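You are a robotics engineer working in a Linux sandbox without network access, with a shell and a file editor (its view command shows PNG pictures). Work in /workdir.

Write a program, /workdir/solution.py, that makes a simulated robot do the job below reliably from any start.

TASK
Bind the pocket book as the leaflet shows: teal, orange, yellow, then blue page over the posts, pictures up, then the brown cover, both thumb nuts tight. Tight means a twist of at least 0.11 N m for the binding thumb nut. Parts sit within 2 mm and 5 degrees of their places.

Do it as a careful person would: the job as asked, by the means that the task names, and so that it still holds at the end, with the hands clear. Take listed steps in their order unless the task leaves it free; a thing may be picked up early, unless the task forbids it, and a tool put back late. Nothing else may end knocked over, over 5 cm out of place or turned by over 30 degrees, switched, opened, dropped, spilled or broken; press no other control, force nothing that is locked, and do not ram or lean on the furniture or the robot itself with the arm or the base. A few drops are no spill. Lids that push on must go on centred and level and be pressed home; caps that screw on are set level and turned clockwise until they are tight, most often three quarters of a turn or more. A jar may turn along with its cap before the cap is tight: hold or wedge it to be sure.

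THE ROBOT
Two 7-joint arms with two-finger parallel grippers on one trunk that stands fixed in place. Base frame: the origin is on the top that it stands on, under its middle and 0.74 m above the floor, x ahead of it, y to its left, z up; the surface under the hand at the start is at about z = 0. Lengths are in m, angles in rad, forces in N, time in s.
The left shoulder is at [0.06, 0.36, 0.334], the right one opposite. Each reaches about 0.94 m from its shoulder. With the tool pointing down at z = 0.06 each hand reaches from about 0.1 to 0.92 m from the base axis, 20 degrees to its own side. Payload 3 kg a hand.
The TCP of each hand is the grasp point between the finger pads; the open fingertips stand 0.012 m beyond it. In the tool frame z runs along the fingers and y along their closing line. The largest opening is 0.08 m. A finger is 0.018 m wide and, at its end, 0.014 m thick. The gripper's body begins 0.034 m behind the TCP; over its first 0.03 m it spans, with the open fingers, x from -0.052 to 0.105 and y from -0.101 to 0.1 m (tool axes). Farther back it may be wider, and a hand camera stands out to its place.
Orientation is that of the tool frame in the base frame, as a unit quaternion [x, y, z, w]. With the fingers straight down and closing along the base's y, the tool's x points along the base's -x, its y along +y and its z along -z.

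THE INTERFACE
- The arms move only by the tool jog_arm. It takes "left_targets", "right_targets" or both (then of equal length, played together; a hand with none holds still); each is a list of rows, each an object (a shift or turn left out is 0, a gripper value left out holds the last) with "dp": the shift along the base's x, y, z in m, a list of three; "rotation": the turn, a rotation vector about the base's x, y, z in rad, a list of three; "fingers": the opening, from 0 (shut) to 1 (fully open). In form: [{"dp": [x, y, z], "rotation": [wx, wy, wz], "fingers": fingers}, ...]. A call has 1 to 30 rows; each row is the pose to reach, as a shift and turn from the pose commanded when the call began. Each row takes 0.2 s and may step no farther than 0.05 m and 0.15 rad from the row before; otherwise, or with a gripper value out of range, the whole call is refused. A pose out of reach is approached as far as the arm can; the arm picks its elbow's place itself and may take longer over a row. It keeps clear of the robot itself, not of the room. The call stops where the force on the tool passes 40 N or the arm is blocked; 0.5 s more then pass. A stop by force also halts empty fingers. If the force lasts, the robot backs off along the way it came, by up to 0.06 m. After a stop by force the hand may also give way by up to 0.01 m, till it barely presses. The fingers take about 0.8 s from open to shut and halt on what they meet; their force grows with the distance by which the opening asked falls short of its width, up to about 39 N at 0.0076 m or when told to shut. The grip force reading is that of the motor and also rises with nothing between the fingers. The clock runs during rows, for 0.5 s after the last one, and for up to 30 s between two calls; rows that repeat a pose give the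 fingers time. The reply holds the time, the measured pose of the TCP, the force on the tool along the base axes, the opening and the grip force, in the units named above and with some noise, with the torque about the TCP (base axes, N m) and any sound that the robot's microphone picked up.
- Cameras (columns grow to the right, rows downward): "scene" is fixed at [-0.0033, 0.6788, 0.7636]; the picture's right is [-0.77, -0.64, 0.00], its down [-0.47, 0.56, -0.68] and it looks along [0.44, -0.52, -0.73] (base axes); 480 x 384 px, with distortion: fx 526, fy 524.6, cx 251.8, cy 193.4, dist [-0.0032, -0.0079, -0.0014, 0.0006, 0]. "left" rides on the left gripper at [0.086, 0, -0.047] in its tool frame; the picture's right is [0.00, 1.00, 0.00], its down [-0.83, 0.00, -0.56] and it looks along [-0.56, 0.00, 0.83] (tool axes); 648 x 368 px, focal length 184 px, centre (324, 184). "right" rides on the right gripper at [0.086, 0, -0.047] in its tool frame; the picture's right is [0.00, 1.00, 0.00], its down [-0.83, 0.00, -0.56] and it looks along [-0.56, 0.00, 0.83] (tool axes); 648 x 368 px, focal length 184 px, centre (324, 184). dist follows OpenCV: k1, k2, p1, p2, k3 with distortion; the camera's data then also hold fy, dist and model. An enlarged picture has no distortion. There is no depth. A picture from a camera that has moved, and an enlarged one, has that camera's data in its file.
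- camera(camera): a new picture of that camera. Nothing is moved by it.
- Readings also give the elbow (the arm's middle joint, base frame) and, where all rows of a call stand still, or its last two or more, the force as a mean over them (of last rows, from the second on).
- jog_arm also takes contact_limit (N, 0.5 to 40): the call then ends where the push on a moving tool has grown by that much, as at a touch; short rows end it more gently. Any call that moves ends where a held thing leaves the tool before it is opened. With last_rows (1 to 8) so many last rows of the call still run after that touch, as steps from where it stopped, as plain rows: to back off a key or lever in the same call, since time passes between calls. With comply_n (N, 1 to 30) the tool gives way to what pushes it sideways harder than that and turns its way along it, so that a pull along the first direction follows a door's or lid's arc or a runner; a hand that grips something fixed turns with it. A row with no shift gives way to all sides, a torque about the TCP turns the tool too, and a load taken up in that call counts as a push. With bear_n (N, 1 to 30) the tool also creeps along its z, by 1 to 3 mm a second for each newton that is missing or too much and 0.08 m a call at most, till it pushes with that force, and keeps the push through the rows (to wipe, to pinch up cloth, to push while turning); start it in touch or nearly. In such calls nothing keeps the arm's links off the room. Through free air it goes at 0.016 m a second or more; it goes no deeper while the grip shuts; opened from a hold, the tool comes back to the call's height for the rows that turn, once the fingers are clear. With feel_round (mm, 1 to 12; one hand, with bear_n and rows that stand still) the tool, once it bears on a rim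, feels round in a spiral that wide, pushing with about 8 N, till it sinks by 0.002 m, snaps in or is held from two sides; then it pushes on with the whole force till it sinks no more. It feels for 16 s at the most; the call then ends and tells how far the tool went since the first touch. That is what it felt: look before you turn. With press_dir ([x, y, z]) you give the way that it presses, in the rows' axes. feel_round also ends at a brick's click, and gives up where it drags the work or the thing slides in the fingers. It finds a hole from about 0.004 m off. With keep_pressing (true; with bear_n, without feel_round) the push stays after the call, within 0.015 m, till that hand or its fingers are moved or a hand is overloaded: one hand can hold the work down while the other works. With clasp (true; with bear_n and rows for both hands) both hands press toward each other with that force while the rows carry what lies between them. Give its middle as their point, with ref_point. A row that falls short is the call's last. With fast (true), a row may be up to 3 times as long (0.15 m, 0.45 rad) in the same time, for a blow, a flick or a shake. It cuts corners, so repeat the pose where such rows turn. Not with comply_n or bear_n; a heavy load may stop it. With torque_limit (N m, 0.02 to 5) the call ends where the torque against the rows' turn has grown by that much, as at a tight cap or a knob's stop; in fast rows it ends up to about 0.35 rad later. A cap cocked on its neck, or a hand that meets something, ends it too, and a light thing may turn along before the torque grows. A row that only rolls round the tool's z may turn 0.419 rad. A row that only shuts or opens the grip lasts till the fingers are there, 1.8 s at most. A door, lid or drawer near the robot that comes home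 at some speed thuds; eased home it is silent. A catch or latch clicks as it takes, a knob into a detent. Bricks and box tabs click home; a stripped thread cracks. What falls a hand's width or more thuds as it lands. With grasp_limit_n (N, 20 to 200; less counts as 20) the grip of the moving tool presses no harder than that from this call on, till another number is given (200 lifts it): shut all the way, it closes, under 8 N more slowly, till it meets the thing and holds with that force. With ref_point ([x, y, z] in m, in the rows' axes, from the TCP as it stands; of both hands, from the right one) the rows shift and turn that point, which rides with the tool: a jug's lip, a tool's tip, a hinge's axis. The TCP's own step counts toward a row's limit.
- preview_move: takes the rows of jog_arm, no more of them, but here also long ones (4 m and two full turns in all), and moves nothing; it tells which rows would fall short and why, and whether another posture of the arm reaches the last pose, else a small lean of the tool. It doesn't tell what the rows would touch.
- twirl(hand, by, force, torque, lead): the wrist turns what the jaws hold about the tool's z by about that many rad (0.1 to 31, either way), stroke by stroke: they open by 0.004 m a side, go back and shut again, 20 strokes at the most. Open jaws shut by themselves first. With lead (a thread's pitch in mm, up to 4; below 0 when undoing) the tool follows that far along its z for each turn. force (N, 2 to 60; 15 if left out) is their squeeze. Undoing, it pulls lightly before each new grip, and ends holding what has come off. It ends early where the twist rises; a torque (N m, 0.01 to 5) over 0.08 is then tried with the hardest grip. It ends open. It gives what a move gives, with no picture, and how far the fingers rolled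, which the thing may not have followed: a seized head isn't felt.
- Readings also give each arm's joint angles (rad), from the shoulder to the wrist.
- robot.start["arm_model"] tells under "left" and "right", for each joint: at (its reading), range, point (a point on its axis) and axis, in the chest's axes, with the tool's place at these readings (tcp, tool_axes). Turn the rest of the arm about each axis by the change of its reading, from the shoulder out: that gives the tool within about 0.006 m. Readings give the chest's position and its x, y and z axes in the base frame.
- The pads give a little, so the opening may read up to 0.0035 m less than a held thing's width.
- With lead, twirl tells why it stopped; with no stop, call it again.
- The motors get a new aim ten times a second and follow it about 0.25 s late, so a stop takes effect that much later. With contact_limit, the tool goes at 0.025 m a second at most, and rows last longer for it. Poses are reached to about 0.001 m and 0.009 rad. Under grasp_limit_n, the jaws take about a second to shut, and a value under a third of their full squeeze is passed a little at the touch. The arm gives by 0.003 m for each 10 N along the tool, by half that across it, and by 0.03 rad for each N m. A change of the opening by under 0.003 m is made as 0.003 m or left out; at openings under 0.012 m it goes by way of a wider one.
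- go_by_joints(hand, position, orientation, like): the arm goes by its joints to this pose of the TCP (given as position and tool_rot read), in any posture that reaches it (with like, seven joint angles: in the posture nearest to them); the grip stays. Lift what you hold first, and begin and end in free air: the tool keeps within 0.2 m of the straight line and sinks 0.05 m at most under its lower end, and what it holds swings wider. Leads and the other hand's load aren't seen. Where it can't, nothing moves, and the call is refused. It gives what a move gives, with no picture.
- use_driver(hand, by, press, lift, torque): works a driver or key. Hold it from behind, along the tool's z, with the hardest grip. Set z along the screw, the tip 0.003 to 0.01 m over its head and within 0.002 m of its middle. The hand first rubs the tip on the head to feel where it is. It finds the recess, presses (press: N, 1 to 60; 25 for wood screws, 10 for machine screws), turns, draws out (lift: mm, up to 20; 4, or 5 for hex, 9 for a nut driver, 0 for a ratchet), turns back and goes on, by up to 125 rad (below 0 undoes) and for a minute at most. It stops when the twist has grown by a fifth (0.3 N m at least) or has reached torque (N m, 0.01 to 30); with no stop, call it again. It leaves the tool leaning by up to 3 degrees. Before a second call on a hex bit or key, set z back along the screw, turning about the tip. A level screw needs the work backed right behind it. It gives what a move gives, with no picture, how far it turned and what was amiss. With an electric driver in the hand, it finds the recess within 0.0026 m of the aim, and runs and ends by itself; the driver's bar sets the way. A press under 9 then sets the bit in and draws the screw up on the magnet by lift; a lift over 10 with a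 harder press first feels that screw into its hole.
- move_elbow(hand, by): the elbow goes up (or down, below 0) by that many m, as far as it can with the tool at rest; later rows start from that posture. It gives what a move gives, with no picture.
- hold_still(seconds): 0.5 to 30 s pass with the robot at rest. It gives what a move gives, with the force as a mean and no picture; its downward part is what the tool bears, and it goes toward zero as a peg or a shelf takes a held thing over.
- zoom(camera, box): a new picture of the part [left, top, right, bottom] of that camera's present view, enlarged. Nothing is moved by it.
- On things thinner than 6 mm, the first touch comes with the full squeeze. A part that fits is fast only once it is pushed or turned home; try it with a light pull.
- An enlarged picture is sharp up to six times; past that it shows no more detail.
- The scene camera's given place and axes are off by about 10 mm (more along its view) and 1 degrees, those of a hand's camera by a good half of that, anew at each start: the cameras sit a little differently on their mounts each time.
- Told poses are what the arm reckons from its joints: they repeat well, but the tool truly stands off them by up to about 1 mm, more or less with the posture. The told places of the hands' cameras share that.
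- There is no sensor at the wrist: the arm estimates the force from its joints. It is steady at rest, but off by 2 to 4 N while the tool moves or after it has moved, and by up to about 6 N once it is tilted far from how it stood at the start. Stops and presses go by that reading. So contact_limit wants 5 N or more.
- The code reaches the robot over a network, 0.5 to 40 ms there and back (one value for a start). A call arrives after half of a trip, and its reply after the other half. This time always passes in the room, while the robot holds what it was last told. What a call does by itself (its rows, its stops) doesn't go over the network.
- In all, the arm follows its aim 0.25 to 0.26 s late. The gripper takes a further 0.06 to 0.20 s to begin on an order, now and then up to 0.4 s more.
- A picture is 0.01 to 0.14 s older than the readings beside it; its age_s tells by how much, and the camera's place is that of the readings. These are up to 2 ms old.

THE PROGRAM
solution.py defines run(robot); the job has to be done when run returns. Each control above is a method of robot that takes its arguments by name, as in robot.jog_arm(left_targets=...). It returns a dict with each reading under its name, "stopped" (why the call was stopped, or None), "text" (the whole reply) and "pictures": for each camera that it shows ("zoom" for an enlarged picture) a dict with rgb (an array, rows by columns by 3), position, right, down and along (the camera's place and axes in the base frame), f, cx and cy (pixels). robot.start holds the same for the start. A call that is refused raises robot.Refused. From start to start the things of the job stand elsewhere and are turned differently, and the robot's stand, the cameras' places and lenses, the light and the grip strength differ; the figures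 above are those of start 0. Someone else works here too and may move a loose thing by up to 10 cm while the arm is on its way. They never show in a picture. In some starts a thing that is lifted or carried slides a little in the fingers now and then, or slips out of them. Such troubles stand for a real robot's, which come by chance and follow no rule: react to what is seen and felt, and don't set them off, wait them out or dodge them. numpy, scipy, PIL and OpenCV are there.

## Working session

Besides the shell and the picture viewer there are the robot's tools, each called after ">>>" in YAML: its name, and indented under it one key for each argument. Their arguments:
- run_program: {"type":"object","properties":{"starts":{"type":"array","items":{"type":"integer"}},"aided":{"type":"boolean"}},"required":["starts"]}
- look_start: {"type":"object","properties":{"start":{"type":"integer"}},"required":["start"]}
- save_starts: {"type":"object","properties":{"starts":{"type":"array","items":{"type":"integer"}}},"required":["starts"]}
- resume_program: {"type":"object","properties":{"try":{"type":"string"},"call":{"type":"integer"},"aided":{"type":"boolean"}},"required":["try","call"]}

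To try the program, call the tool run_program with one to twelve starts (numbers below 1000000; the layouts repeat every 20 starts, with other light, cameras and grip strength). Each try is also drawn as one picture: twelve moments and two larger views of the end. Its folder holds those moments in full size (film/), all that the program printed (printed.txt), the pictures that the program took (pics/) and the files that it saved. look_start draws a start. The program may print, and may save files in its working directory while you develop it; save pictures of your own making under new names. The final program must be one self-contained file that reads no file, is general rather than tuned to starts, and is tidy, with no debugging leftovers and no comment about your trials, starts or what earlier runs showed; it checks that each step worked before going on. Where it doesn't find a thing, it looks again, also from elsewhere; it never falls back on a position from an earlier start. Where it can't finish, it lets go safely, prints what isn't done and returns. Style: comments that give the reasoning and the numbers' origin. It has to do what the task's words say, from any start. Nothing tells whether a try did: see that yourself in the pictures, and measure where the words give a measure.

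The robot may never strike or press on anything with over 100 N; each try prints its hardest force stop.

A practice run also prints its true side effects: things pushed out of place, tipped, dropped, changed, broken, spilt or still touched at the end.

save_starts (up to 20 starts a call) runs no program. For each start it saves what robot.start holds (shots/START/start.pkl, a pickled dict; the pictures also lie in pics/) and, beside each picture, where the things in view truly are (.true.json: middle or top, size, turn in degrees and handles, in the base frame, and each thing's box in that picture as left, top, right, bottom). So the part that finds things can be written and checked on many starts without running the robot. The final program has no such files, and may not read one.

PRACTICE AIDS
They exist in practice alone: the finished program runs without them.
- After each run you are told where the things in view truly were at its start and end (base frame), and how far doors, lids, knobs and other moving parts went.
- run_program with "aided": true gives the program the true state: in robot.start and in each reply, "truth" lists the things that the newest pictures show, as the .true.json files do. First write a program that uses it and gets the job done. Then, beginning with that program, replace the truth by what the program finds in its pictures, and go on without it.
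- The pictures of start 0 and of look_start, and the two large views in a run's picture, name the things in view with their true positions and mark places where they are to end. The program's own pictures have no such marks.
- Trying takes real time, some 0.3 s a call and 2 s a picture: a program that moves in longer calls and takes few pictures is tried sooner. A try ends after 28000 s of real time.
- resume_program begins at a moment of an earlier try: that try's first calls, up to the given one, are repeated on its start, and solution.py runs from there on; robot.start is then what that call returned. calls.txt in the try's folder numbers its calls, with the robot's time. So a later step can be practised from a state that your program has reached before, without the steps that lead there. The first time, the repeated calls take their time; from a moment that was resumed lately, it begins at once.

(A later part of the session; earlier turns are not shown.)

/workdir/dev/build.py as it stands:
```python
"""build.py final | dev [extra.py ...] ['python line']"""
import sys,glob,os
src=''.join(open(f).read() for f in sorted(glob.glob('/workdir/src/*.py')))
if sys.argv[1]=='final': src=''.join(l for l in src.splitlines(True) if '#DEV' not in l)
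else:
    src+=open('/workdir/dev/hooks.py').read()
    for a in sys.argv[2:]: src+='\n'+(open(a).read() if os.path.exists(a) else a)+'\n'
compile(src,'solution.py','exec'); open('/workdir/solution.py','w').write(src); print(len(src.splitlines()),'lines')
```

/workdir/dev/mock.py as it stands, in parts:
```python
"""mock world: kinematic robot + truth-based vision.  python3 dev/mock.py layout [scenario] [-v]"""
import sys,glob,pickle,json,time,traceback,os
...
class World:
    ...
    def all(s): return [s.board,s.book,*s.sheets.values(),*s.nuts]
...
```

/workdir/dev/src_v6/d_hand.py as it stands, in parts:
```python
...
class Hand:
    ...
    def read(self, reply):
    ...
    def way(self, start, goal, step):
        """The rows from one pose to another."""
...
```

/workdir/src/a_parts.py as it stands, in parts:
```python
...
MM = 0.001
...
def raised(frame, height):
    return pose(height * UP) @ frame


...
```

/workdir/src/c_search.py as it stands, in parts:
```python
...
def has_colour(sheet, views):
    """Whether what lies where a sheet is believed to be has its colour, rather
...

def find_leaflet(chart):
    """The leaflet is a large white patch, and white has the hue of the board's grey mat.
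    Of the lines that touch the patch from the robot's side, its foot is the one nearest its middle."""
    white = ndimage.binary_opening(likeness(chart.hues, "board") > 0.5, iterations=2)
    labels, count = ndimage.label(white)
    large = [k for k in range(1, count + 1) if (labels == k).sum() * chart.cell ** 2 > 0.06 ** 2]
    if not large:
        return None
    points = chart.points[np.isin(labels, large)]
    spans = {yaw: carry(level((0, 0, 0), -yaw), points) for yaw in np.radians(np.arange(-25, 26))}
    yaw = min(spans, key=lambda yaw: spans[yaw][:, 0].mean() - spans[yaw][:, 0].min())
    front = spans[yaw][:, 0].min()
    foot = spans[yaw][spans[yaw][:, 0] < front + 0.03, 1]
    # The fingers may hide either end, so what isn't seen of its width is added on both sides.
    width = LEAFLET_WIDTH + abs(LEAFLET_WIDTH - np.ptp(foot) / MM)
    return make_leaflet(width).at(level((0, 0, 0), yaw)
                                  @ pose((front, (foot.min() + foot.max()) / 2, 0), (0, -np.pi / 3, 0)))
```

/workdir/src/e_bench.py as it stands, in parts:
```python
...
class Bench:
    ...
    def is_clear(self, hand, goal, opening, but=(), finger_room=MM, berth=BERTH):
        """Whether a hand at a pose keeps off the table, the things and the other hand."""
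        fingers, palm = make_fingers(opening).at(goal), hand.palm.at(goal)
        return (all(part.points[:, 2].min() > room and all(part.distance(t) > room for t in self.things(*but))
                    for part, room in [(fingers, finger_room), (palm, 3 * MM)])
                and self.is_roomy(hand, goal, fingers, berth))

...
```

```bash
cd /workdir; sed -n 36,260p src/f_job.py
```

```text
    """The tool's poses before and after pushing a frame's origin along its level x. The shut
    fingertips reach down its z to that point and begin 6 mm short of it."""
    stance = inverse(axes) @ tool(axes[:3, 3], np.arctan2(axes[1, 0], axes[0, 0]) + yaw, tilt)
    tips = carry(stance, make_fingers(0).hull)
    tips = tips[tips[:, 2] < tips[:, 2].min() + 4 * MM]
    front = np.array([tips[:, 0].max(), tips[:, 1].mean(), tips[:, 2].min()])
    return [axes @ pose((x, 0, 0) - front) @ stance for x in (-6 * MM, length)]


class Binder(Bench):
    """The left hand threads the sheets and holds the book; the right hand fits the nuts."""

    def __init__(self, robot):
        super().__init__(robot)
        self.failed = []     # tool poses at which a grasp has gone wrong
        self.tight = set()   # the posts whose nuts are tight

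    # ------------------------------------------------------------ taking and putting down

    def can_take(self, hand, thing, grip, strained=True):
        """Whether there is room and reach for a grip. Strained, half the berth
        will do, since the hand feels its way."""
        goal, berth = thing.pose @ grip.pose, BERTH / 2 if strained else BERTH
        if any(np.linalg.norm((goal - other)[:3, 3]) < 6 * MM
               and np.linalg.norm(turn_of(inverse(other) @ goal)) < 0.4 for other in self.failed):
            return False
        return (all(self.is_clear(hand, raised(goal, up * MM), grip.opening, berth=berth) for up in (0, 6, 15, 28))
                and self.is_clear(hand, goal, grip.width, [thing], berth=berth)
                and hand.reaches(goal, strained) and hand.reaches(raised(goal, HOVER), strained))

    def pick(self, hand, thing, grips, slack, squeeze):
        """Take a thing with the first grip there is room for. It is looked at from
        above and again between the open fingers, since it may be moved at any time."""
        for _ in range(10):
            grip = next((grip for strained in (False, True) for grip in grips(thing)
                         if self.can_take(hand, thing, grip, strained)), None)
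            if grip is None and self.failed:
                self.failed = []
                continue
            if grip is None:
                raise Cramped(f"there is no room for the fingers at the {thing.name}")
            goal = thing.pose @ grip.pose
            if not (self.visit(hand, [raised(goal, HOVER)], opening=grip.opening) and hand.can_pass(goal)):
                self.failed.append(goal)
                continue
            if not self.track(thing, [hand.look(thing, margin=15 * MM)], slack, 5 * MM):
                raise Setback(f"the {thing.name} isn't where it was")
            planned, goal = goal, thing.pose @ grip.pose
            change = np.linalg.norm((goal - planned)[:2, 3])
            if change < 1.2 * MM or change < 4 * MM and self.can_take(hand, thing, grip):
                break
        else:
            raise Cramped(f"no grip on the {thing.name} can be reached")
        dev_note("grip", p6(grip.pose), round(grip.opening, 4), "at", p6(goal))  #DEV
        self.failed.append(goal)   # till the step has worked
        # A grip that only just gets over a sheet's edge is taken on down to what the sheet
        # lies on. If that is another sheet, the fingers could pass its edge and take it too.
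        deeper = 0
        if thing.name != "nut" and carry(grip.pose, make_fingers(grip.width).hull)[:, 2].min() > 0:
            stacked = any(thing.distance(other) < 3 * MM for other in self.things(thing, self.board))
            deeper = (0.5 if stacked else 3) * MM
        hand.feel(raised(goal, 15 * MM), step=0.02)
        if hand.stopped or not hand.feel(raised(goal, -deeper), step=(2 if deeper else 5) * MM):
            if hand.pose[2, 3] > goal[2, 3] + (1 if deeper else 2.5) * MM:
                raise Setback(f"a finger met something beside the {thing.name}")
            hand.move(raised(hand.aim, 0.4 * MM), pressing=True)
        before = thing.place.copy()
        seen = self.track(thing, [hand.look(thing)], slack, 2 * MM)
        if not seen or np.linalg.norm(thing.place - before) > 3 * MM:
            raise Setback(f"the {thing.name} has moved")
        hand.grasp(grip.width, squeeze)
        held = inverse(hand.pose) @ thing.pose
        held[1, 3] = inverse(grip.pose)[1, 3]   # shutting has centred it
        hand.load, hand.grip, hand.source = thing, held, hand.pose
        return grip

    def measure_load(self, hand, slack):
        """See how the thing lies in the fingers, since it may slide there."""
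        thing = hand.load
        view = hand.look(thing, margin=12 * MM)
        if not self.track(thing, [view], slack, 3 * MM):
            guesses = [hand.pose @ pose((x * MM, 0, z * MM), (0, pitch, 0)) @ hand.grip
                       for x in (0, -7, 7) for z in (0, 6) for pitch in (0, -0.25, 0.25)]
            if best_fit(thing, guesses, slack * 3, [view], 4 * MM, [], enough=0.75) < SEEN:
                thing.pose = hand.pose @ hand.grip
                raise Setback(f"the {thing.name} can't be made out in the fingers")
        hand.grip = inverse(hand.pose) @ thing.pose

    def release(self, hand):
        """Open the fingers a little and rise clear."""
        hand.load = None
        hand.set_fingers(min(hand.opening + 12 * MM, hand.FULL_OPENING))
        hand.go(raised(hand.aim, HOVER))

    def put_down(self, hand, goals):
        """Set the held thing down at the first of some tool poses that there is a way to."""
        if not self.visit(hand, (raised(goal, 12 * MM) for goal in goals), step=0.03):
            raise Setback(f"there is no place to put the {hand.load.name} down")
        hand.feel(raised(hand.aim, -12 * MM), step=3 * MM)
        self.release(hand)

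    def push(self, thing, ways, hands):
        """Push a thing with the shut fingertips, in the first of some ways that there is room for."""
        def has_room(start, end, hand=hands[0]):
            return (all(self.is_clear(hand, raised(start, up * MM), 0, (), 0.7 * MM) for up in (0, 15))
                    and all(self.is_clear(hand, row, 0, [thing], 0.7 * MM) for row in hand.way(start, end, 12 * MM)))

        for start, end, hand in ((*way, hand) for way in ways if has_room(*way) for hand in hands):
            if (all(hand.reaches(goal) for goal in (start, end, raised(start, HOVER), raised(end, HOVER)))
                    and self.visit(hand, [raised(start, 20 * MM)], opening=0)):
                dev_note("push", hand.side, p6(start), p6(end))  #DEV
                if hand.feel(start):
                    hand.feel(end)
                hand.move(pose(4 * MM * unit((start - end)[:3, 3])) @ hand.aim)
                return hand.go(raised(hand.aim, HOVER))

    def withdraw(self, hand):
        """After a setback: put down what is still held, and get the hand clear."""
        holding = hand.load and hand.opening > 10 * MM
        try:
            if holding and hand.load.name == "nut":
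                self.put_down(hand, self.standing_poses(hand.load))
            elif holding:
                self.put_down(hand, [raised(hand.source, 3 * MM)])   # it may have slid down by that much
        except Setback:
            if hand.load and hand.opening > 10 * MM:
                hand.feel(raised(hand.aim, 20 * MM - hand.aim[2, 3]))
        hand.load = None
        if hand.shut:
            hand.set_fingers(min(hand.opening + 8 * MM, hand.FULL_OPENING))
        if hand.aim[2, 3] < 0.09:
            hand.move(raised(hand.aim, HOVER), step=0.02)

    def persist(self, hand, step, tries):
        """Do a step, and after a setback again, telling it that it has to look anew."""
        for attempt in range(tries):
            try:
                step(attempt > 0)
                return self.failed.clear()
            except (Setback, hand.robot.Refused) as setback:
                print(f"Setback: {setback}")
                dev_note("SETBACK", setback)  #DEV
                self.withdraw(hand)
        raise Setback(f"{tries} tries failed")

    # ------------------------------------------------------------ pages and cover

    def seat(self, height=0.0):
        """The next layer's pose on the book, or so much above it."""
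        return raised(self.posts, stack_height(self.bound) * MM + height)

    def release_height(self, held):
        """How far above its seat a sheet is let go: the fingertips, which reach
        below it, stay just over the layer beneath."""
        return max(1.5 * MM, 1.2 * MM - carry(inverse(held), make_fingers(0).hull)[:, 2].min())

    def sheet_grips(self, sheet):
        """Grips on a sheet's long edges that also serve at the book, the best first."""
        options = []
        for (depth, cost), tilt, along, yaw in product([(3, 0), (1, 2), (-1.3, 4)], (0, 0.2, 0.45, 0.6, 0.75),
                                                       range(-49, 50, 7), (0, np.pi)):
            # The pad is 18 mm wide: it goes wholly on the tab or wholly off it.
            from_tab = abs(along - TABS.get(sheet.name, 1000))
            if 3 < from_tab < 22:
                continue
            tab = 8 * (from_tab <= 3)
            height = FINGERTIP[0] * np.sin(tilt) + FINGERTIP[1] * np.cos(tilt) - depth
            relative = tool(np.array([along, -tab / 2, height]) * MM, yaw, tilt)
            # A leaned hand looks straight down at the sheet, but holds a shallow grip by a corner only.
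            cost += abs(along) / 20 + 3 * abs(tilt - (CAMERA_DOWN if depth == 3 else 0)) + tab / 40 + yaw / 10
            width = SHEET[1] + tab
            options += [(cost + (9 - room) / 5, Grip(relative, width * MM, (width + 2 * room) * MM))
                        for room in (7, 4, 2.5)]
        for grip in cheapest_first(options):
            if self.is_clear(self.left, sheet.pose @ grip.pose, grip.opening):
                goal = self.seat(self.release_height(inverse(grip.pose))) @ grip.pose
                if (self.left.reaches(goal) and self.left.reaches(raised(goal, HOVER))
                        and self.is_clear(self.left, goal, grip.width + 4 * MM, [sheet], 0.5 * MM)):
                    yield grip

    def holes(self, sheet):
        """How far a sheet's holes are from their seats: the larger miss sideways, and both heights."""
        holes = np.pad(POSTS, ((0, 0), (0, 1))) * MM
        miss = carry(inverse(self.seat()) @ sheet.pose, holes) - holes
        return np.linalg.norm(miss[:, :2], axis=1).max(), miss[:, 2]

    def thread(self, sheet):
        """Carry the held sheet to the book and let it go low down on the posts."""
        hand = self.left
        # Pinched by its long edges, a sheet can slide and pitch, but not turn otherwise.
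        slack = np.array([3 * MM, MM, 2 * MM, 0.02, 0.1, 0.02])
        tips = (POST_TOP - stack_height(self.bound)) * MM
        side = np.sign((inverse(self.posts) @ sheet.pose)[1, 3])

        def holding(height, x=0, y=0):
            return self.seat(height) @ pose((x, y, 0)) @ inverse(hand.grip)

        for _ in range(3):
            # From above the book the sheet hides it, so the book is checked on from beside it.
            # That view is good to a millimetre only; what was measured from above is better.
            self.travel(hand, holding(tips + 11 * MM, 0, side * 0.068), step=0.03)
            before = self.book.pose
            if not self.track_book([hand.look(self.book)]):
                raise Setback("the book has moved")
            if np.linalg.norm((self.book.points - self.book.at(before).points)[:, :2], axis=1).max() < 1.5 * MM:
                self.shift_book(before)
            self.travel(hand, holding(tips + 11 * MM), step=0.03)
            self.measure_load(hand, slack)
            low = holding(self.release_height(hand.grip))
            if not (hand.reaches(low, True) and self.is_clear(hand, low, hand.opening + 4 * MM, [sheet], 0.5 * MM)):
                raise Setback(f"the {sheet.name} sheet has slid too far in the fingers")
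            hand.go(holding(tips + 3 * MM))
            # The chamfers catch a hole from 1.1 mm off; a small circling on the way over them adds 0.5 mm.
            hand.feel(*[holding(tips + (1 - 0.35 * k) * MM, 0.7 * MM * np.cos(2.4 * k), 0.7 * MM * np.sin(2.4 * k))
                        for k in range(8)], holding(tips - 3 * MM), pressing=True)
            # A hole that has caught on a tip isn't felt: the sheet just pitches in the fingers.
            self.measure_load(hand, slack)
            dev_note("over tips", self.holes(sheet)[0] * 1000, self.holes(sheet)[1] * 1000, "tips", tips, hand.stopped)  #DEV
            if self.holes(sheet)[1].max() < tips - 1.2 * MM:
                any(hand.feel(holding(self.release_height(hand.grip)), step=3 * MM) for _ in range(3))
                self.measure_load(hand, slack)
                miss, heights = self.holes(sheet)
                dev_note("threading", round(miss * 1000, 2), heights * 1000, "tips", tips, hand.stopped)  #DEV
                highest = min(tips - 2.5 * MM, self.release_height(hand.grip) + 3 * MM)
                if miss < 2.5 * MM and heights.max() < highest:
```

```bash
cd /workdir; sed -n 260,460p src/f_job.py; grep -n "has_colour" -r src dev/*.py | head
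```

```text
                if miss < 2.5 * MM and heights.max() < highest:
                    return self.release(hand)
            hand.go(raised(hand.aim, tips + 11 * MM - self.holes(sheet)[1].min()), step=0.01)
        raise Setback(f"the {sheet.name} sheet doesn't go over the posts")

    def sheet_pushes(self, sheet):
        """A dropped sheet may lie too close to its neighbours for the fingers, or lean on
        them. Pushed lengthwise, first one end gets clear of them; pushed once more, it
        lies across the board's edge, where it can't lean sideways."""
        # With the fingers closing along the way, they are narrow enough to pass beside the posts.
        stances = [(0, 0), (0, 0.3), (0, 0.55), (np.pi, 0), (np.pi, -0.3),
                   *product((np.pi / 2, -np.pi / 2), (0, 0.3, -0.3))]
        options, obstacles = [], [thing for thing in [*self.things(sheet), self.leaflet] if thing]
        for sense, length in product((1, -1), (42 * MM, 25 * MM)):
            heading = np.arctan2(*(sense * sheet.pose[1::-1, 0]))
            shift = level((0, 0, 0), heading)[:3, 0] * length
            blocked = any(sheet.at(pose(shift * share + 2 * MM * UP) @ sheet.pose).distance(thing) < -0.5 * MM
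                          for share in (0.5, 1) for thing in obstacles)
            # Best is about 0.085 m out of the row, on the far side: the near one is too close to the shoulder.
            worth = abs((sheet.place + shift - self.board.place)[0] - 0.085) / 0.01 + 3 * blocked
            if self.leaflet and sheet.at(pose(shift) @ sheet.pose).distance(self.leaflet) < 10 * MM:
                continue
            for across, (yaw, tilt), depth in product((0, 8, -8, 16, -16, 22, -22), stances, (4, 1.5)):
                end = carry(sheet.pose, np.array([-sense * SHEET[0] / 2, across, THICKNESS[sheet.name]]) * MM)
                axes = level(end, heading) @ pose(turn=(sense * np.arcsin(sheet.pose[2, 1]), 0, 0))
                cost = worth + abs(across) / 10 + abs(tilt) + abs(np.sin(yaw)) / 2 + (4 - depth) / 2
                options.append((cost, push_poses(axes @ pose((0, 0, -depth * MM)), length, yaw, tilt)))
        return cheapest_first(options)

    def is_seated(self, sheet):
        miss, heights = self.holes(sheet)
        dev_note("seated?", round(miss * 1000, 2), heights * 1000, round(lean_of(sheet.pose), 3))  #DEV
        return miss < 2 * MM and np.abs(heights).max() < 1.5 * MM and lean_of(sheet.pose) < 0.04

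    def bind(self, name, anew):
        """Put the next page or the cover on the posts."""
        hand, sheet = self.left, self.sheets[name]
        if anew or sheet.pose is None:
            self.rest(self.right)
            self.find_sheet(sheet)
            if not self.is_seated(sheet):
                self.find_book(hand)
        if not self.is_seated(sheet):
            if lean_of(sheet.pose) > np.pi / 2:
                raise Setback(f"the {name} sheet lies face down")
            try:
                self.pick(hand, sheet, self.sheet_grips, FLAT, 25)
            except Cramped:
                # The right hand helps out where the left one would have to work too near its own shoulder.
                self.rest(hand)
                self.push(sheet, self.sheet_pushes(sheet), (hand, self.right))
                raise
            self.thread(sheet)
            sheet.pose = self.seat()
        views = [hand.look(sheet, self.book)]
        if not (self.track(sheet, views, FLAT * (1, 1, 2, 4, 4, 1), 2.5 * MM) and self.is_seated(sheet)
                and has_colour(sheet, views)):
            raise Setback(f"the {name} sheet doesn't lie on the book")
        del self.sheets[name]
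        self.bound += 1
        self.book = make_book(self.bound).at(self.posts)
        self.track_book(views, MM)
        self.track_posts(views)

    # ------------------------------------------------------------ getting a nut onto its post

    def post_foot(self, post):
        """The point of a post that is level with the cover's top."""
        return carry(self.posts, np.array([*POSTS[post], stack_height(self.bound)]) * MM)

    def nut_grips(self, nut):
        """Grips across a nut's rim, the best first. Only one along its axis can
        screw it on; with any other it is first stood upright somewhere."""
        nut.pose = (level(nut.place) if lean_of(nut.pose) < UPRIGHT else
                    level(nut.place, np.arctan2(*nut.pose[1::-1, 2])) @ pose(turn=(0, lean_of(nut.pose), 0)))
        options = []
        for spin, pitch, depth in product(np.radians(np.arange(0, 360, 15)), np.arange(-15, 16) / 5, (3, 1)):
            # The fingertips pass the middle of the rim, 9 mm up the nut, by depth.
            relative = tool((0, 0, 9 * MM), spin, pitch) @ pose((0, 0, (depth - FINGERTIP[1]) * MM))
            goal = nut.pose @ relative
            lean, roll = np.pi - lean_of(goal), abs(goal[2, 1])
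            if lean < 0.9 and roll < 0.35:
                cost = (10 * abs(pitch - np.clip(pitch, *TILTS)) + 4 * (pitch != 0) + lean + 2 * roll
                        + (3 - depth) / 2 + abs(self.right.heading(goal) - self.right.heading(self.right.aim)) / 5)
                options += [(cost + (9 - room) / 5, Grip(relative, NUT_WIDTH * MM, (NUT_WIDTH + 2 * room) * MM))
                            for room in (8, 4)]
        return cheapest_first(options)

    def is_open(self, point, nut):
        """Whether a nut at a place would stand level, on the board or the table, with room round it."""
        room = Thing("room", [cylinder((0, 0), 60, (1, 40))]).at(level((*point[:2], self.ground(point, nut))))
        return (room.place[2] < (BOARD_TOP + 2) * MM
                and all(room.distance(thing) > 0 for thing in self.things(nut))
                and all(abs(self.ground(edge, nut) - room.place[2]) < MM for edge in room.points[:40:5])
                and self.is_roomy(self.right, tool(room.place + (0.03, 0, 18 * MM), self.right.bearing(point))))

    def nut_pushes(self, nut):
        """Ways to push a nut out of a tight spot; those that end in the open come first."""
        options, obstacles = [], [thing for thing in [*self.things(nut), self.leaflet] if thing]
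        for heading, length in product(np.radians(np.arange(0, 360, 30)), (25 * MM, 45 * MM, 70 * MM)):
            axes = level(carry(nut.pose, (0, 0, 8 * MM)), heading)
            axes = axes @ pose((carry(inverse(axes), nut.points)[:, 0].min(), 0, 0))
            path = [nut.at(pose(way * axes[:3, 0] + MM * UP) @ nut.pose)
                    for way in np.arange(length, 5 * MM, -10 * MM)]
            if all(twin.distance(thing) > 0 for twin in path for thing in obstacles):
                cost = 10 * (not self.is_open(path[0].place, nut)) + np.linalg.norm(path[0].place - HANDY) / 0.03
                options += [(cost + abs(across) / 3 + abs(up + 2) / 3 + 3 * tilt,
                             push_poses(axes @ pose((0, across * MM, up * MM)), length, yaw, -tilt))
                            for across, up, tilt in product((0, -5, 5), (-2, 2), (0, 0.3))
                            for yaw in np.arange(4) * np.pi / 2]
        return cheapest_first(options)

    def standing_poses(self, nut):
        """Tool poses that set the held nut down in the open, as nearly upright as the hand can."""
        hand = self.right
        pitch = np.arctan2(hand.grip[0, 2], -hand.grip[2, 2])
        tilt = np.clip(pitch, *TILTS)
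        # From a lean of 2 rad on, a nut tips back onto its top. To get well past
        # that, the hand leans farther and so has to let go from about 10 mm up.
        if abs(pitch - tilt) > 1.7:
            tilt = np.clip(pitch, -0.55, 1.05)
        spots = [HANDY + (x, y, 0) for x, y in product(np.arange(-8, 9) * 0.025, repeat=2)]
        spots.sort(key=lambda spot: np.linalg.norm(spot - HANDY) + np.linalg.norm(spot - nut.place) / 2)
        for spot in spots:
            if not self.is_open(spot, nut):
                continue
            yaws = hand.bearing(spot) + np.arange(-3, 7) / 2
            for yaw in sorted(yaws, key=lambda yaw: abs(yaw - hand.heading(hand.aim))):
                goal = tool((0, 0, 0), yaw, tilt)
                held = nut.at(goal @ hand.grip)
                parts = [held, hand.fingers.at(goal), hand.palm.at(raised(goal, -2 * MM))]
                lowest = min(part.points[:, 2].min() for part in parts)
                goal[:3, 3] = (*(spot - held.place)[:2], self.ground(spot, nut) + 1.2 * MM - lowest)
                if (hand.reaches(goal) and hand.reaches(raised(goal, 0.06))
                        and self.is_clear(hand, goal, NUT_OPENING, [nut])):
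                    dev_note("stand", p6(goal @ hand.grip), round(tilt, 2))  #DEV
                    yield goal
                    break

    def offer_nut(self, nut, post):
        """Put the held nut on a post. False if it doesn't sit true in the fingers."""
        hand = self.right
        slack = np.array([0.7 * MM, 0.7 * MM, 0.7 * MM, 0.05, 0.05, 0.01])
        tip = (POST_TOP - stack_height(self.bound)) * MM

        def over_post(height, x=0, y=0):
            upright = tool((0, 0, 0), hand.bearing(self.post_foot(post)) + STROKE[0])
            upright[:3, 3] = self.post_foot(post) + height * UP - (upright @ hand.grip)[:3, 3]
            return upright @ pose((x, y, 0))

        def touch(x, y):
            """Lower the nut that far off the post's axis till it is stopped; gives the tool's height there."""
            hand.go(over_post(tip + 3 * MM, x, y))
            hand.feel(over_post(tip - 9 * MM, x, y), step=1.5 * MM, pressing=True)
            dev_note("touch", x, y, round((hand.pose - over_post(tip))[2, 3] * 1000, 2), str(hand.stopped)[:20])  #DEV
            if hand.opening < 10 * MM:
                raise Setback("the nut has slipped out of the fingers")
            return hand.pose[2, 3]

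        self.travel(hand, over_post(tip + 14 * MM), step=0.03)
        # The hole catches the tip from about 1.3 mm off. The least sure is the nut's place across the pads.
        for x, y in [(0, 5), (-1.3, -5), (1.3, 5), (0, -5)]:
            self.measure_load(hand, slack)
            dev_note("held nut", p6(hand.grip), round(lean_of(nut.pose), 3))  #DEV
            if lean_of(nut.pose) > 0.07 or np.hypot(*hand.grip[:2, 3]) > 4 * MM or hand.grip[2, 3] > 22 * MM:
                return False
            views = [hand.look(self.book)]
            if not self.track_book(views, 3 * MM):
                raise Setback("the book has moved")
            self.track_posts(views)
            # 5 mm off the axis the collar's underside lands on the tip. From that
            # height a nut slides 2 to 3 mm down the post before the thread stops it.
            on_tip = touch(0, y * MM)
            if abs(on_tip - over_post(tip)[2, 3]) < 2.5 * MM:
                hand.go(over_post(tip + 3 * MM, 0, y * MM))
                if 1.4 * MM < on_tip - touch(x * MM, 0) < 3.8 * MM:
                    hand.load = None
                    self.nuts.remove(nut)
                    self.on_post[post] = nut
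                    return True
            hand.go(raised(hand.aim, (over_post(tip + 14 * MM) - hand.aim)[2, 3]), step=0.01)
        return False

    def measure_gap(self, post):
        """How far a nut on its post stands off the cover, to about 0.7 mm. One view can't
        tell the nut's height from its distance, but the book in it tells where the post is."""
        nut = self.on_post[post]
        views = [self.right.look(self.book, nut, margin=12 * MM)]
        if not (self.track_book(views, 3 * MM) or self.track_book(views, 8 * MM)):
            raise Setback("the book has moved")
        nut.pose = level((*self.post_foot(post)[:2], nut.place[2]))
        # The cover has some play on the posts, and so has a nut on its first threads.
        seen = any(self.track(nut, views, np.array([play, play, 2 * MM, 0.01, 0.01, 0.01]), 2 * MM)
                   for play in (0.05 * MM, MM))
        if not seen or np.linalg.norm((nut.place - self.post_foot(post))[:2]) > 2.5 * MM:
            raise Setback("the nut isn't to be seen on its post")
        return nut.place[2] - self.post_foot(post)[2]

    def meet_nut(self, post, heading):
        """Bring the open fingers round a nut on its post, and give its gap."""
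        hand, nut = self.right, self.on_post[post]
src/c_search.py:25:def has_colour(sheet, views):
src/f_job.py:316:                and has_colour(sheet, views)):
src/e_bench.py:333:        dev_note("found", round(score, 2), has_colour(sheet, views), sheet)  #DEV
src/e_bench.py:334:        return score >= SEEN and has_colour(sheet, views)
```

```bash
cd /workdir; python3 - <<'E'
import re
p='src/f_job.py'; s=open(p).read()
old='''            return (all(self.is_clear(hand, raised(start, up * MM), 0, (), 0.7 * MM) for up in (0, 15))
                    and all(self.is_clear(hand, row, 0, [thing], 0.7 * MM) for row in hand.way(start, end, 12 * MM)))
'''
new='''            rows = hand.way(start, end, 12 * MM)
            return (all(self.is_clear(hand, raised(start, up * MM), 0, (), 0.7 * MM) for up in (0, 15))
                    and all(self.is_clear(hand, row, 0, [thing], 0.7 * MM) for row in rows))
'''
assert old in s; open(p,'w').write(s.replace(old,new))
p='dev/mock.py'; s=open(p).read()
if 'def has_colour' not in s:
    s=s.replace("def find_leaflet(chart)","def has_colour(sheet,views): return True\ndef find_leaflet(chart)")
    open(p,'w').write(s)
E
cat src/c_search.py; sed -n 270,400p src/e_bench.py; head -20 dev/plan.py; cat dev/x10.py
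```

```text
# ---------------------------------------------------------------- searching

# Hues as log(red / green) and log(blue / green), less those of the table's
# wood in the same camera. That takes out the light and the camera's cast.
# Yellow has a second entry for where it is so bright that it washes out.
HUES = [("table", 0, 0), ("plywood", -0.09, 0.03), ("back", -0.12, 0.12), ("board", -0.18, 0.29),
        ("teal", -0.45, 0.28), ("orange", 0.23, -0.30), ("yellow", -0.15, -0.28), ("yellow", -0.25, -0.07),
        ("blue", -0.48, 0.68), ("brown", 0.04, 0.18), ("nut", 0.04, -0.55)]


def tones(rgb):
    """Brightness and the two hue values, all logarithmic."""
    logs = np.log(rgb + 8)
    return np.stack([logs.mean(-1), logs[..., 0] - logs[..., 1], logs[..., 2] - logs[..., 1]], -1)


def likeness(hues, name):
    """From 0 to 1: how much more the hues look like this thing's than like any other's."""
    odds = [np.exp(-((hues - hue) ** 2).sum(-1) / (2 * 0.1 ** 2)) + 1e-30 for _, *hue in HUES]
    return sum(odd for odd, entry in zip(odds, HUES) if entry[0] == name) / sum(odds)


def has_colour(sheet, views):
    """Whether what lies where a sheet is believed to be has its colour, rather
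    than that of the layer that it goes on or of one still to come."""
    rivals = ["back", *ORDER][ORDER.index(sheet.name):]
    face = [(x, y, THICKNESS[sheet.name] / 2) for x in range(-56, 57, 4) for y in range(-22, 23, 4)]
    points, hues = carry(sheet.pose, np.array(face) * MM), []
    for view in views:
        pixels, _ = view.project(points)
        seen = view.shows(pixels) & ~np.any([hider.hides(points, view.frame[:3, 3]) for hider in view.hiders], 0)
        hues.append(tones(view.colours(pixels[None])[0][seen])[:, 1:] - view.hand.wood)
    return max(rivals, key=lambda name: likeness(np.concatenate(hues), name).sum()) == sheet.name


class Chart:
    """What some views show of a plane, drawn to scale: its hues, brightness and edges."""

    def __init__(self, views, plane, size, cell=2 * MM):
        self.plane, self.cell = plane, cell
        x, y = np.meshgrid(*[np.arange(-side / 2, side / 2, cell) for side in size], indexing="ij")
        points = carry(plane, np.stack([x, y, 0 * x], -1))
        self.points = points
        self.hues = np.zeros((*x.shape, 2), np.float32)
        self.light = np.zeros(x.shape, np.float32)
        self.edges = np.zeros(x.shape, np.complex64)
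        best = np.zeros(x.shape)
        for view in views:
            eye = view.frame[:3, 3]
            pixels, depth = view.project(points)
            seen = view.shows(pixels)
            if not seen.any():
                continue
            for hider in view.hiders:
                seen[seen] = ~hider.hides(points[seen], eye)
            soft = cv2.GaussianBlur(view.rgb, (0, 0), max(0.5, 0.35 * cell * view.f / np.median(depth)))
            tone = tones(cv2.remap(soft, pixels.astype(np.float32), None, cv2.INTER_LINEAR,
                                   borderMode=cv2.BORDER_REPLICATE))
            # Squaring doubles the slope's angle, so that an edge's two sides count alike.
            slope = np.gradient(tone * (1, 2.5, 2.5), axis=0) + 1j * np.gradient(tone * (1, 2.5, 2.5), axis=1)
            doubled = (slope ** 2).sum(-1)
            # Each cell is taken from the view that sees it best.
            detail = ndimage.binary_erosion(seen) * view.f / np.linalg.norm(points - eye, axis=-1) ** 2
            better = detail > best
            best[better] = detail[better]
            self.hues[better] = (tone[..., 1:] - view.hand.wood)[better]
            self.light[better] = (tone[..., 0] - np.median(tone[..., 0][seen]))[better]
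            self.edges[better] = (doubled / (np.abs(doubled) + 0.1 ** 2))[better]

    def search(self, name, shape, count):
        """The best places for a block's outline filled with the named hue: a list
        of scores (0 to 2) and poses in the plane. Half turns aren't told apart."""
        like = likeness(self.hues, name).astype(np.float32)
        radius = int(np.hypot(*shape.half[:2]) / self.cell) + 4
        steps = np.arange(-radius, radius + 1) * self.cell
        grid = np.stack([*np.meshgrid(steps, steps, indexing="ij"), np.zeros((len(steps),) * 2)], -1)
        pillar = Block((0, 0), 2 * shape.half[:2] / MM, (-500, 500), shape.radius / MM)
        yaws = [0.0] if shape.round else np.radians(np.arange(-90, 90, 5))

        def match(field, kernel):
            return cv2.filter2D(np.ascontiguousarray(field), -1, kernel.astype(np.float32),
                                borderType=cv2.BORDER_CONSTANT)

        scores = []
        for yaw in yaws:
            gap = pillar.gap(carry(level((0, 0, 0), -yaw), grid)) / self.cell
            band = np.exp(-0.5 * (gap / 0.8) ** 2)
            slope = np.gradient(gap, axis=0) + 1j * np.gradient(gap, axis=1)
            rim = band / band.sum() * slope ** 2
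            inside, around = gap < -0.5, (gap > 1) & (gap < 3.5)
            outline = match(self.edges.real, rim.real) + match(self.edges.imag, rim.imag)
            filling = match(like, inside / inside.sum())
            # All sheets have the same outline, so it counts only with some of the hue in it.
            scores.append(outline * np.minimum(filling / 0.12, 1) + filling
                          - 0.5 * match(like, around / around.sum()))
        score, which = np.max(scores, 0), np.argmax(scores, 0)
        found = []
        for _ in range(count):
            i, j = np.unravel_index(score.argmax(), score.shape)
            place = pose(self.points[i, j], turn_of(self.plane)) @ level((0, 0, 0), yaws[which[i, j]])
            found.append((score[i, j], place))
            near = int(15 * MM / self.cell)
            score[max(i - near, 0):i + near + 1, max(j - near, 0):j + near + 1] = -1
        return found


# How far a fit may move a thing from its guess: x, y, z in m, then the turns in rad.
FLAT = np.array([0.01, 0.01, 0.001, 0.005, 0.005, 0.1])
LOOSE = np.array([0.01, 0.01, 0.01, 0.3, 0.3, 0.2])


def best_fit(thing, guesses, slack, views, reach, others, enough=1.0):
    """Fit a thing from each guess in turn, or till one's support is enough.
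    Leaves it at the best result and gives that one's support."""
    best = -1
    for guess in guesses:
        twin = thing.at(guess)
        # A guess at the wrong height is right in one view only, so that one comes first.
        for some in [views[:1], views][:len(views)]:
            fit([twin], [slack], some, reach, others)
        score = support(twin, views, others)
        if score > best:
            best, thing.pose = score, twin.pose
        if best >= enough:
            break
    return best


def along_sight(frame, view, height):
    """A pose slid along the camera's line of sight to a height."""
    sight = view.frame[:3, 3] - frame[:3, 3]
    return pose(sight * (height - frame[2, 3]) / sight[2]) @ frame


def sheet_guesses(top, thickness, view, height, leans=((0, 0, 0),)):
    """Ways for a flat part to lie with the middle of its top face seen at a pose.
    Lying flat, that face is at a height; a leaning sheet's middle is higher."""
    half = pose((0, 0, -thickness / 2))
    return [along_sight(top, view, height + SHEET[1] / 2 * MM * abs(np.sin(lean[0])))
            @ half @ level((0, 0, 0), yaw) @ pose(turn=lean) @ half for lean in leans for yaw in (0, np.pi)]


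def nut_guesses(middle):
    """Ways for a nut to lie round a point: upright, leaning, on its side or upside down."""
    return [level(middle, 2 * np.pi * k / count) @ pose(turn=(0, lean, 0)) @ pose((0, 0, -8 * MM))
            for lean, count in [(0, 1), (0.8, 8), (np.pi / 2, 8), (np.pi, 1), (2.5, 6)] for k in range(count)]


def find_leaflet(chart):
    """The leaflet is a large white patch, and white has the hue of the board's grey mat.
    Of the lines that touch the patch from the robot's side, its foot is the one nearest its middle."""
    white = ndimage.binary_opening(likeness(chart.hues, "board") > 0.5, iterations=2)
    labels, count = ndimage.label(white)
    large = [k for k in range(1, count + 1) if (labels == k).sum() * chart.cell ** 2 > 0.06 ** 2]
    if not large:
        return None
    points = chart.points[np.isin(labels, large)]
    spans = {yaw: carry(level((0, 0, 0), -yaw), points) for yaw in np.radians(np.arange(-25, 26))}
    yaw = min(spans, key=lambda yaw: spans[yaw][:, 0].mean() - spans[yaw][:, 0].min())
    front = spans[yaw][:, 0].min()
    foot = spans[yaw][spans[yaw][:, 0] < front + 0.03, 1]
    # The fingers may hide either end, so what isn't seen of its width is added on both sides.
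    width = LEAFLET_WIDTH + abs(LEAFLET_WIDTH - np.ptp(foot) / MM)
    return make_leaflet(width).at(level((0, 0, 0), yaw)
                                  @ pose((front, (foot.min() + foot.max()) / 2, 0), (0, -np.pi / 3, 0)))
        dev_note("track", round(score, 2), "moved", p6(inverse(thing.pose) @ twin.pose), twin)  #DEV
        if score >= SEEN:
            thing.pose = twin.pose
        return score >= SEEN

    def track_posts(self, views):
        posts = Thing("posts", post_blocks(stack_height(self.bound))).at(self.book.pose)
        fit([posts], [np.array([0.3 * MM, 0.3 * MM, 0.1 * MM, 1e-3, 1e-3, 0.005])], views, 0.6 * MM,
            self.things(self.book, self.board))
        self.posts = level(posts.place, yaw_of(posts.pose))
        dev_note("posts", p6(inverse(self.book.pose) @ self.posts), p6(self.posts))  #DEV

    def shift_book(self, frame):
        """Note that the book, with the nuts on it, is at a new pose."""
        change = frame @ inverse(self.book.pose)
        self.book.pose, self.posts = frame, change @ self.posts
        for nut in self.on_post.values():
            nut.pose = change @ nut.pose

    def track_book(self, views, reach=2 * MM):
        """One view hardly tells a thing's height, so a book on the mat starts from the mat's."""
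        twin = self.book.at(level(self.book.place, yaw_of(self.book.pose)))
        if abs(twin.place[2] - self.home[2, 3]) < 3 * MM:
            twin.place[2] = self.home[2, 3]
        others = self.things(self.book, self.board)
        fit([twin], [FLAT], views, reach, others)
        score = support(twin, views, others)
        dev_note("book", round(score, 2), "moved", p6(inverse(self.book.pose) @ twin.pose), twin)  #DEV
        if score >= SEEN:
            self.shift_book(twin.pose)
        return score >= SEEN

    def find_book(self, hand):
        """Measure the book from close by; if it isn't where it was, look for it from above."""
        views = self.look_round(hand, self.book, 0.16, 2, 15 * MM)
        if not self.track_book(views, 5 * MM):
            before, far = self.book.pose, self.overview(hand)
            found = self.spot(self.book, Chart(far, level((0.35, 0.1, 30 * MM)), (0.6, 1.2)), far)
            guess, self.book.pose = self.book.pose, before
            if not found:
                raise Setback("the book isn't to be seen")
            self.shift_book(guess)
            views = self.look_round(hand, self.book, 0.16, 2, 15 * MM)
            twin = self.book.at(guess)
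            # It may lie on the mat, on the board or on the table.
            guesses = [raised(guess, (floor - MAT_TOP) * MM) @ level((0, 0, 0), yaw)
                       for floor in (MAT_TOP, BOARD_TOP, 0) for yaw in (0, np.pi)]
            if best_fit(twin, guesses, LOOSE, views, 6 * MM, self.things(self.book, self.board)) < SEEN:
                self.shift_book(before)
                raise Setback("the book can't be made out")
            self.shift_book(twin.pose)
        self.track_posts(views)

    def fit_sheet(self, sheet, views):
        """Fit a sheet, which may lie flat, lean or be face down, to close views. False if it isn't in them."""
        leans = [(roll, 0, 0) for roll in (0, 0.3, -0.3, 0.65, -0.65, 1, -1, np.pi)] + [(0, 0.2, 0), (0, -0.2, 0)]
        chart, thickness = Chart(views[:1], level((*sheet.place[:2], 25 * MM)), (0.22, 0.22)), THICKNESS[sheet.name]
        # A leaning sheet looks narrower.
        places = [chart.search(sheet.name, Block((0, 0), (SHEET[0], width), (0, 1), 4), 1)[0]
                  for width in (SHEET[1], 38, 24)]
        guesses = [guess for _, place in sorted(places, key=lambda entry: -entry[0])
                   for guess in sheet_guesses(place, thickness * MM, views[0], (RAIL_TOP + thickness) * MM, leans)]
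        score = best_fit(sheet, guesses, LOOSE, views, 6 * MM, [])
        dev_note("found", round(score, 2), has_colour(sheet, views), sheet)  #DEV
        return score >= SEEN and has_colour(sheet, views)

    def find_sheet(self, sheet):
        """Look for a sheet that has dropped or been moved, and check on the others."""
        hand, last = self.left, sheet.pose
        far = self.overview(hand)
        chart = Chart(far, level((0.35, 0.1, 21 * MM)), (0.6, 1.2))
        places = [sheet.pose] if self.spot(sheet, chart, far) else []
        # From above, a steeply leaning sheet is a mere line; so it is also sought where it was last.
        if last is not None:
            places.append(level((*last[:2, 3], 25 * MM), yaw_of(last)))
        for place in places:
            sheet.pose = place
            views = self.look_round(hand, sheet, 0.18, 2, 25 * MM)
            if self.fit_sheet(sheet, views):
                break
        else:
            sheet.pose = last
            raise Setback(f"the {sheet.name} sheet isn't to be seen")
        for other in self.sheets.values():
            if other is sheet:
                continue
            # One that it has fallen on is partly hidden, and is taken to be where it was.
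            if other.pose is None or other.distance(sheet) > 5 * MM and support(other, far[:2], [sheet], MM) < SEEN:
                self.spot(other, chart, far)
            if other.pose is not None:
                self.track(other, views, FLAT, 2 * MM)
        self.spot_nuts(far)

    def find_nut(self, hint=None):
        """A loose nut, measured from close by. A hint is one that has just been let go."""
        hand = self.right
        if hint:
            middle = carry(hint.pose, (0, 0, 8 * MM))
            hint.pose = level((*middle[:2], self.ground(middle, hint)))
        for nut in [hint] if hint else self.spot_nuts(self.overview(hand)):
            views = self.look_round(hand, nut, 0.14, 2, 22 * MM)
            chart = Chart(views[:1], level(nut.place + 9 * MM * UP), (0.08, 0.08), MM)
            middle = chart.search("nut", nut.blocks[0], 1)[0][1][:3, 3]
            twin = nut.at(nut.pose)
            score = best_fit(twin, nut_guesses(middle), np.array([0.008, 0.008, 0.008, 0.4, 0.4, 0.01]),
                             views, 3 * MM, [], enough=0.76)
            dev_note("found", round(score, 2), twin)  #DEV
            if score > 0.6 and all(np.linalg.norm(twin.place - n.place) > 15 * MM for n in self.on_post.values()):
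                floor = self.ground(twin.place, *self.nuts)
                if lean_of(twin.pose) < UPRIGHT and abs(twin.place[2] - floor) < 2.5 * MM:
                    twin.pose = level((*twin.place[:2], floor))
                self.nuts = [twin] + [other for other in self.nuts
                                      if other is not nut and np.linalg.norm(other.place - twin.place) > 0.02]
                return twin
        raise Setback("no loose nut is to be seen")
"""offline planning harness: Binder with a mock robot and true poses"""
import sys,glob,pickle,json,time,types
import numpy as np
src=''.join(open(f).read() for f in sorted(glob.glob('/workdir/src/*.py')))
exec(compile(src,'src','exec'))
np.set_printoptions(precision=2,suppress=True,linewidth=200)
def p6(T): return np.r_[T[:3,3]*1000,np.degrees(turn_of(T))]
VERB=[False]
def dev_note(*a):
    if VERB[0]: print(*a)
def dev_move(*a): pass
class Mock:
    class Refused(Exception): pass
    def __init__(s,n): s.start=pickle.load(open(f'/workdir/shots/{n}/start.pkl','rb'))
    def preview_move(s,**k): return dict(text='ok')
def truths(n):
    out={}
    for f in glob.glob(f'/workdir/shots/{n}/pics/*.true.json'):
        d=json.load(open(f)); d=d if isinstance(d,list) else d.get('things',d)
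        for t in d: out[(t['name'],tuple(np.round(t['centre'],2)))]=t
DEV_REL=False
_PLAN={13:(dict(teal=(0,34),blue=(0,-40)),(4,2)),17:(dict(teal=(-4,52),orange=(0,-45)),(0,13)),23:(dict(teal=(0,145),yellow=(0,24)),(-8,-44)),3:(dict(orange=(3,-4),brown=(0,50)),(7,-3))}
def _plan(job): return _PLAN[min(_PLAN,key=lambda k:abs(k/100-job.home[1,3]))]
_thread,_offer=Binder.thread,Binder.offer_nut
_did=set()
def _t(self,sheet):
    xy=_plan(self)[0].get(sheet.name)
    if xy and sheet.name not in _did:
        _did.add(sheet.name); h=self.left
        self.travel(h,self.seat((POST_TOP-stack_height(self.bound)+11)*MM)@pose((xy[0]*MM,xy[1]*MM,0))@inverse(h.grip),step=.03)
        h.load=None; h.set_fingers(.07); raise Setback('TEST drop '+sheet.name)
    return _thread(self,sheet)
def _o(self,nut,post):
    if 'nut' not in _did:
        _did.add('nut'); h=self.right; xy=_plan(self)[1]
        T=tool((0,0,0),h.bearing(self.post_foot(post))+STROKE[0]); T[:3,3]=self.post_foot(post)+(xy[0]*MM,xy[1]*MM,21*MM)-(T@h.grip)[:3,3]
        self.travel(h,T,step=.03); h.load=None; h.set_fingers(.06); raise Setback('TEST drop nut')
    return _offer(self,nut,post)
def _r(self,post): dev_note('ON POST',self.on_post[post]); raise _Stop()
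Binder.thread,Binder.offer_nut,Binder.run_down=_t,_o,_r
```

```bash
cd /workdir; python3 dev/build.py final; (timeout 280 python3 dev/mock.py 5,10 > /tmp/m1.txt 2>&1 &) ; timeout 280 python3 dev/mock.py 11,12 > /tmp/m2.txt 2>&1; sleep 5; cat /tmp/m1.txt /tmp/m2.txt
```

```text
1929 lines
L5 0 bound 5 gaps [-0.5, -0.5] book off 0.1 t 825 calls 658 elbow -0.38/-0.64 cpu 26  {'left HITS palm': 349, 'right HITS palm': 352}
      1 x The pads slip on the nut after 9 strokes.
      1 x The pads slip on the nut after 13 strokes.
      1 x The pads slip on the nut after 0 strokes.
L10 0 bound 5 gaps [-0.5, -0.5] book off 0.4 t 843 calls 671 elbow -0.39/-0.62 cpu 26  {'left HITS palm': 378, 'right HITS palm': 381}
      2 x The pads slip on the nut after 10 strokes.
      1 x The pads slip on the nut after 0 strokes.
L11 0 bound 5 gaps [-0.5, -0.5] book off 0.5 t 857 calls 687 elbow -0.38/-0.62 cpu 27  {'left HITS palm': 346, 'right HITS palm': 349}
      2 x The pads slip on the nut after 13 strokes.
      1 x The pads slip on the nut after 0 strokes.
L12 0 bound 5 gaps [-0.5, -0.5] book off 0.1 t 815 calls 643 elbow -0.43/-0.68 cpu 25  {'left HITS palm': 332, 'right HITS palm': 335}
      1 x The pads slip on the nut after 13 strokes.
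      1 x The pads slip on the nut after 9 strokes.
      1 x The pads slip on the nut after 0 strokes.
```

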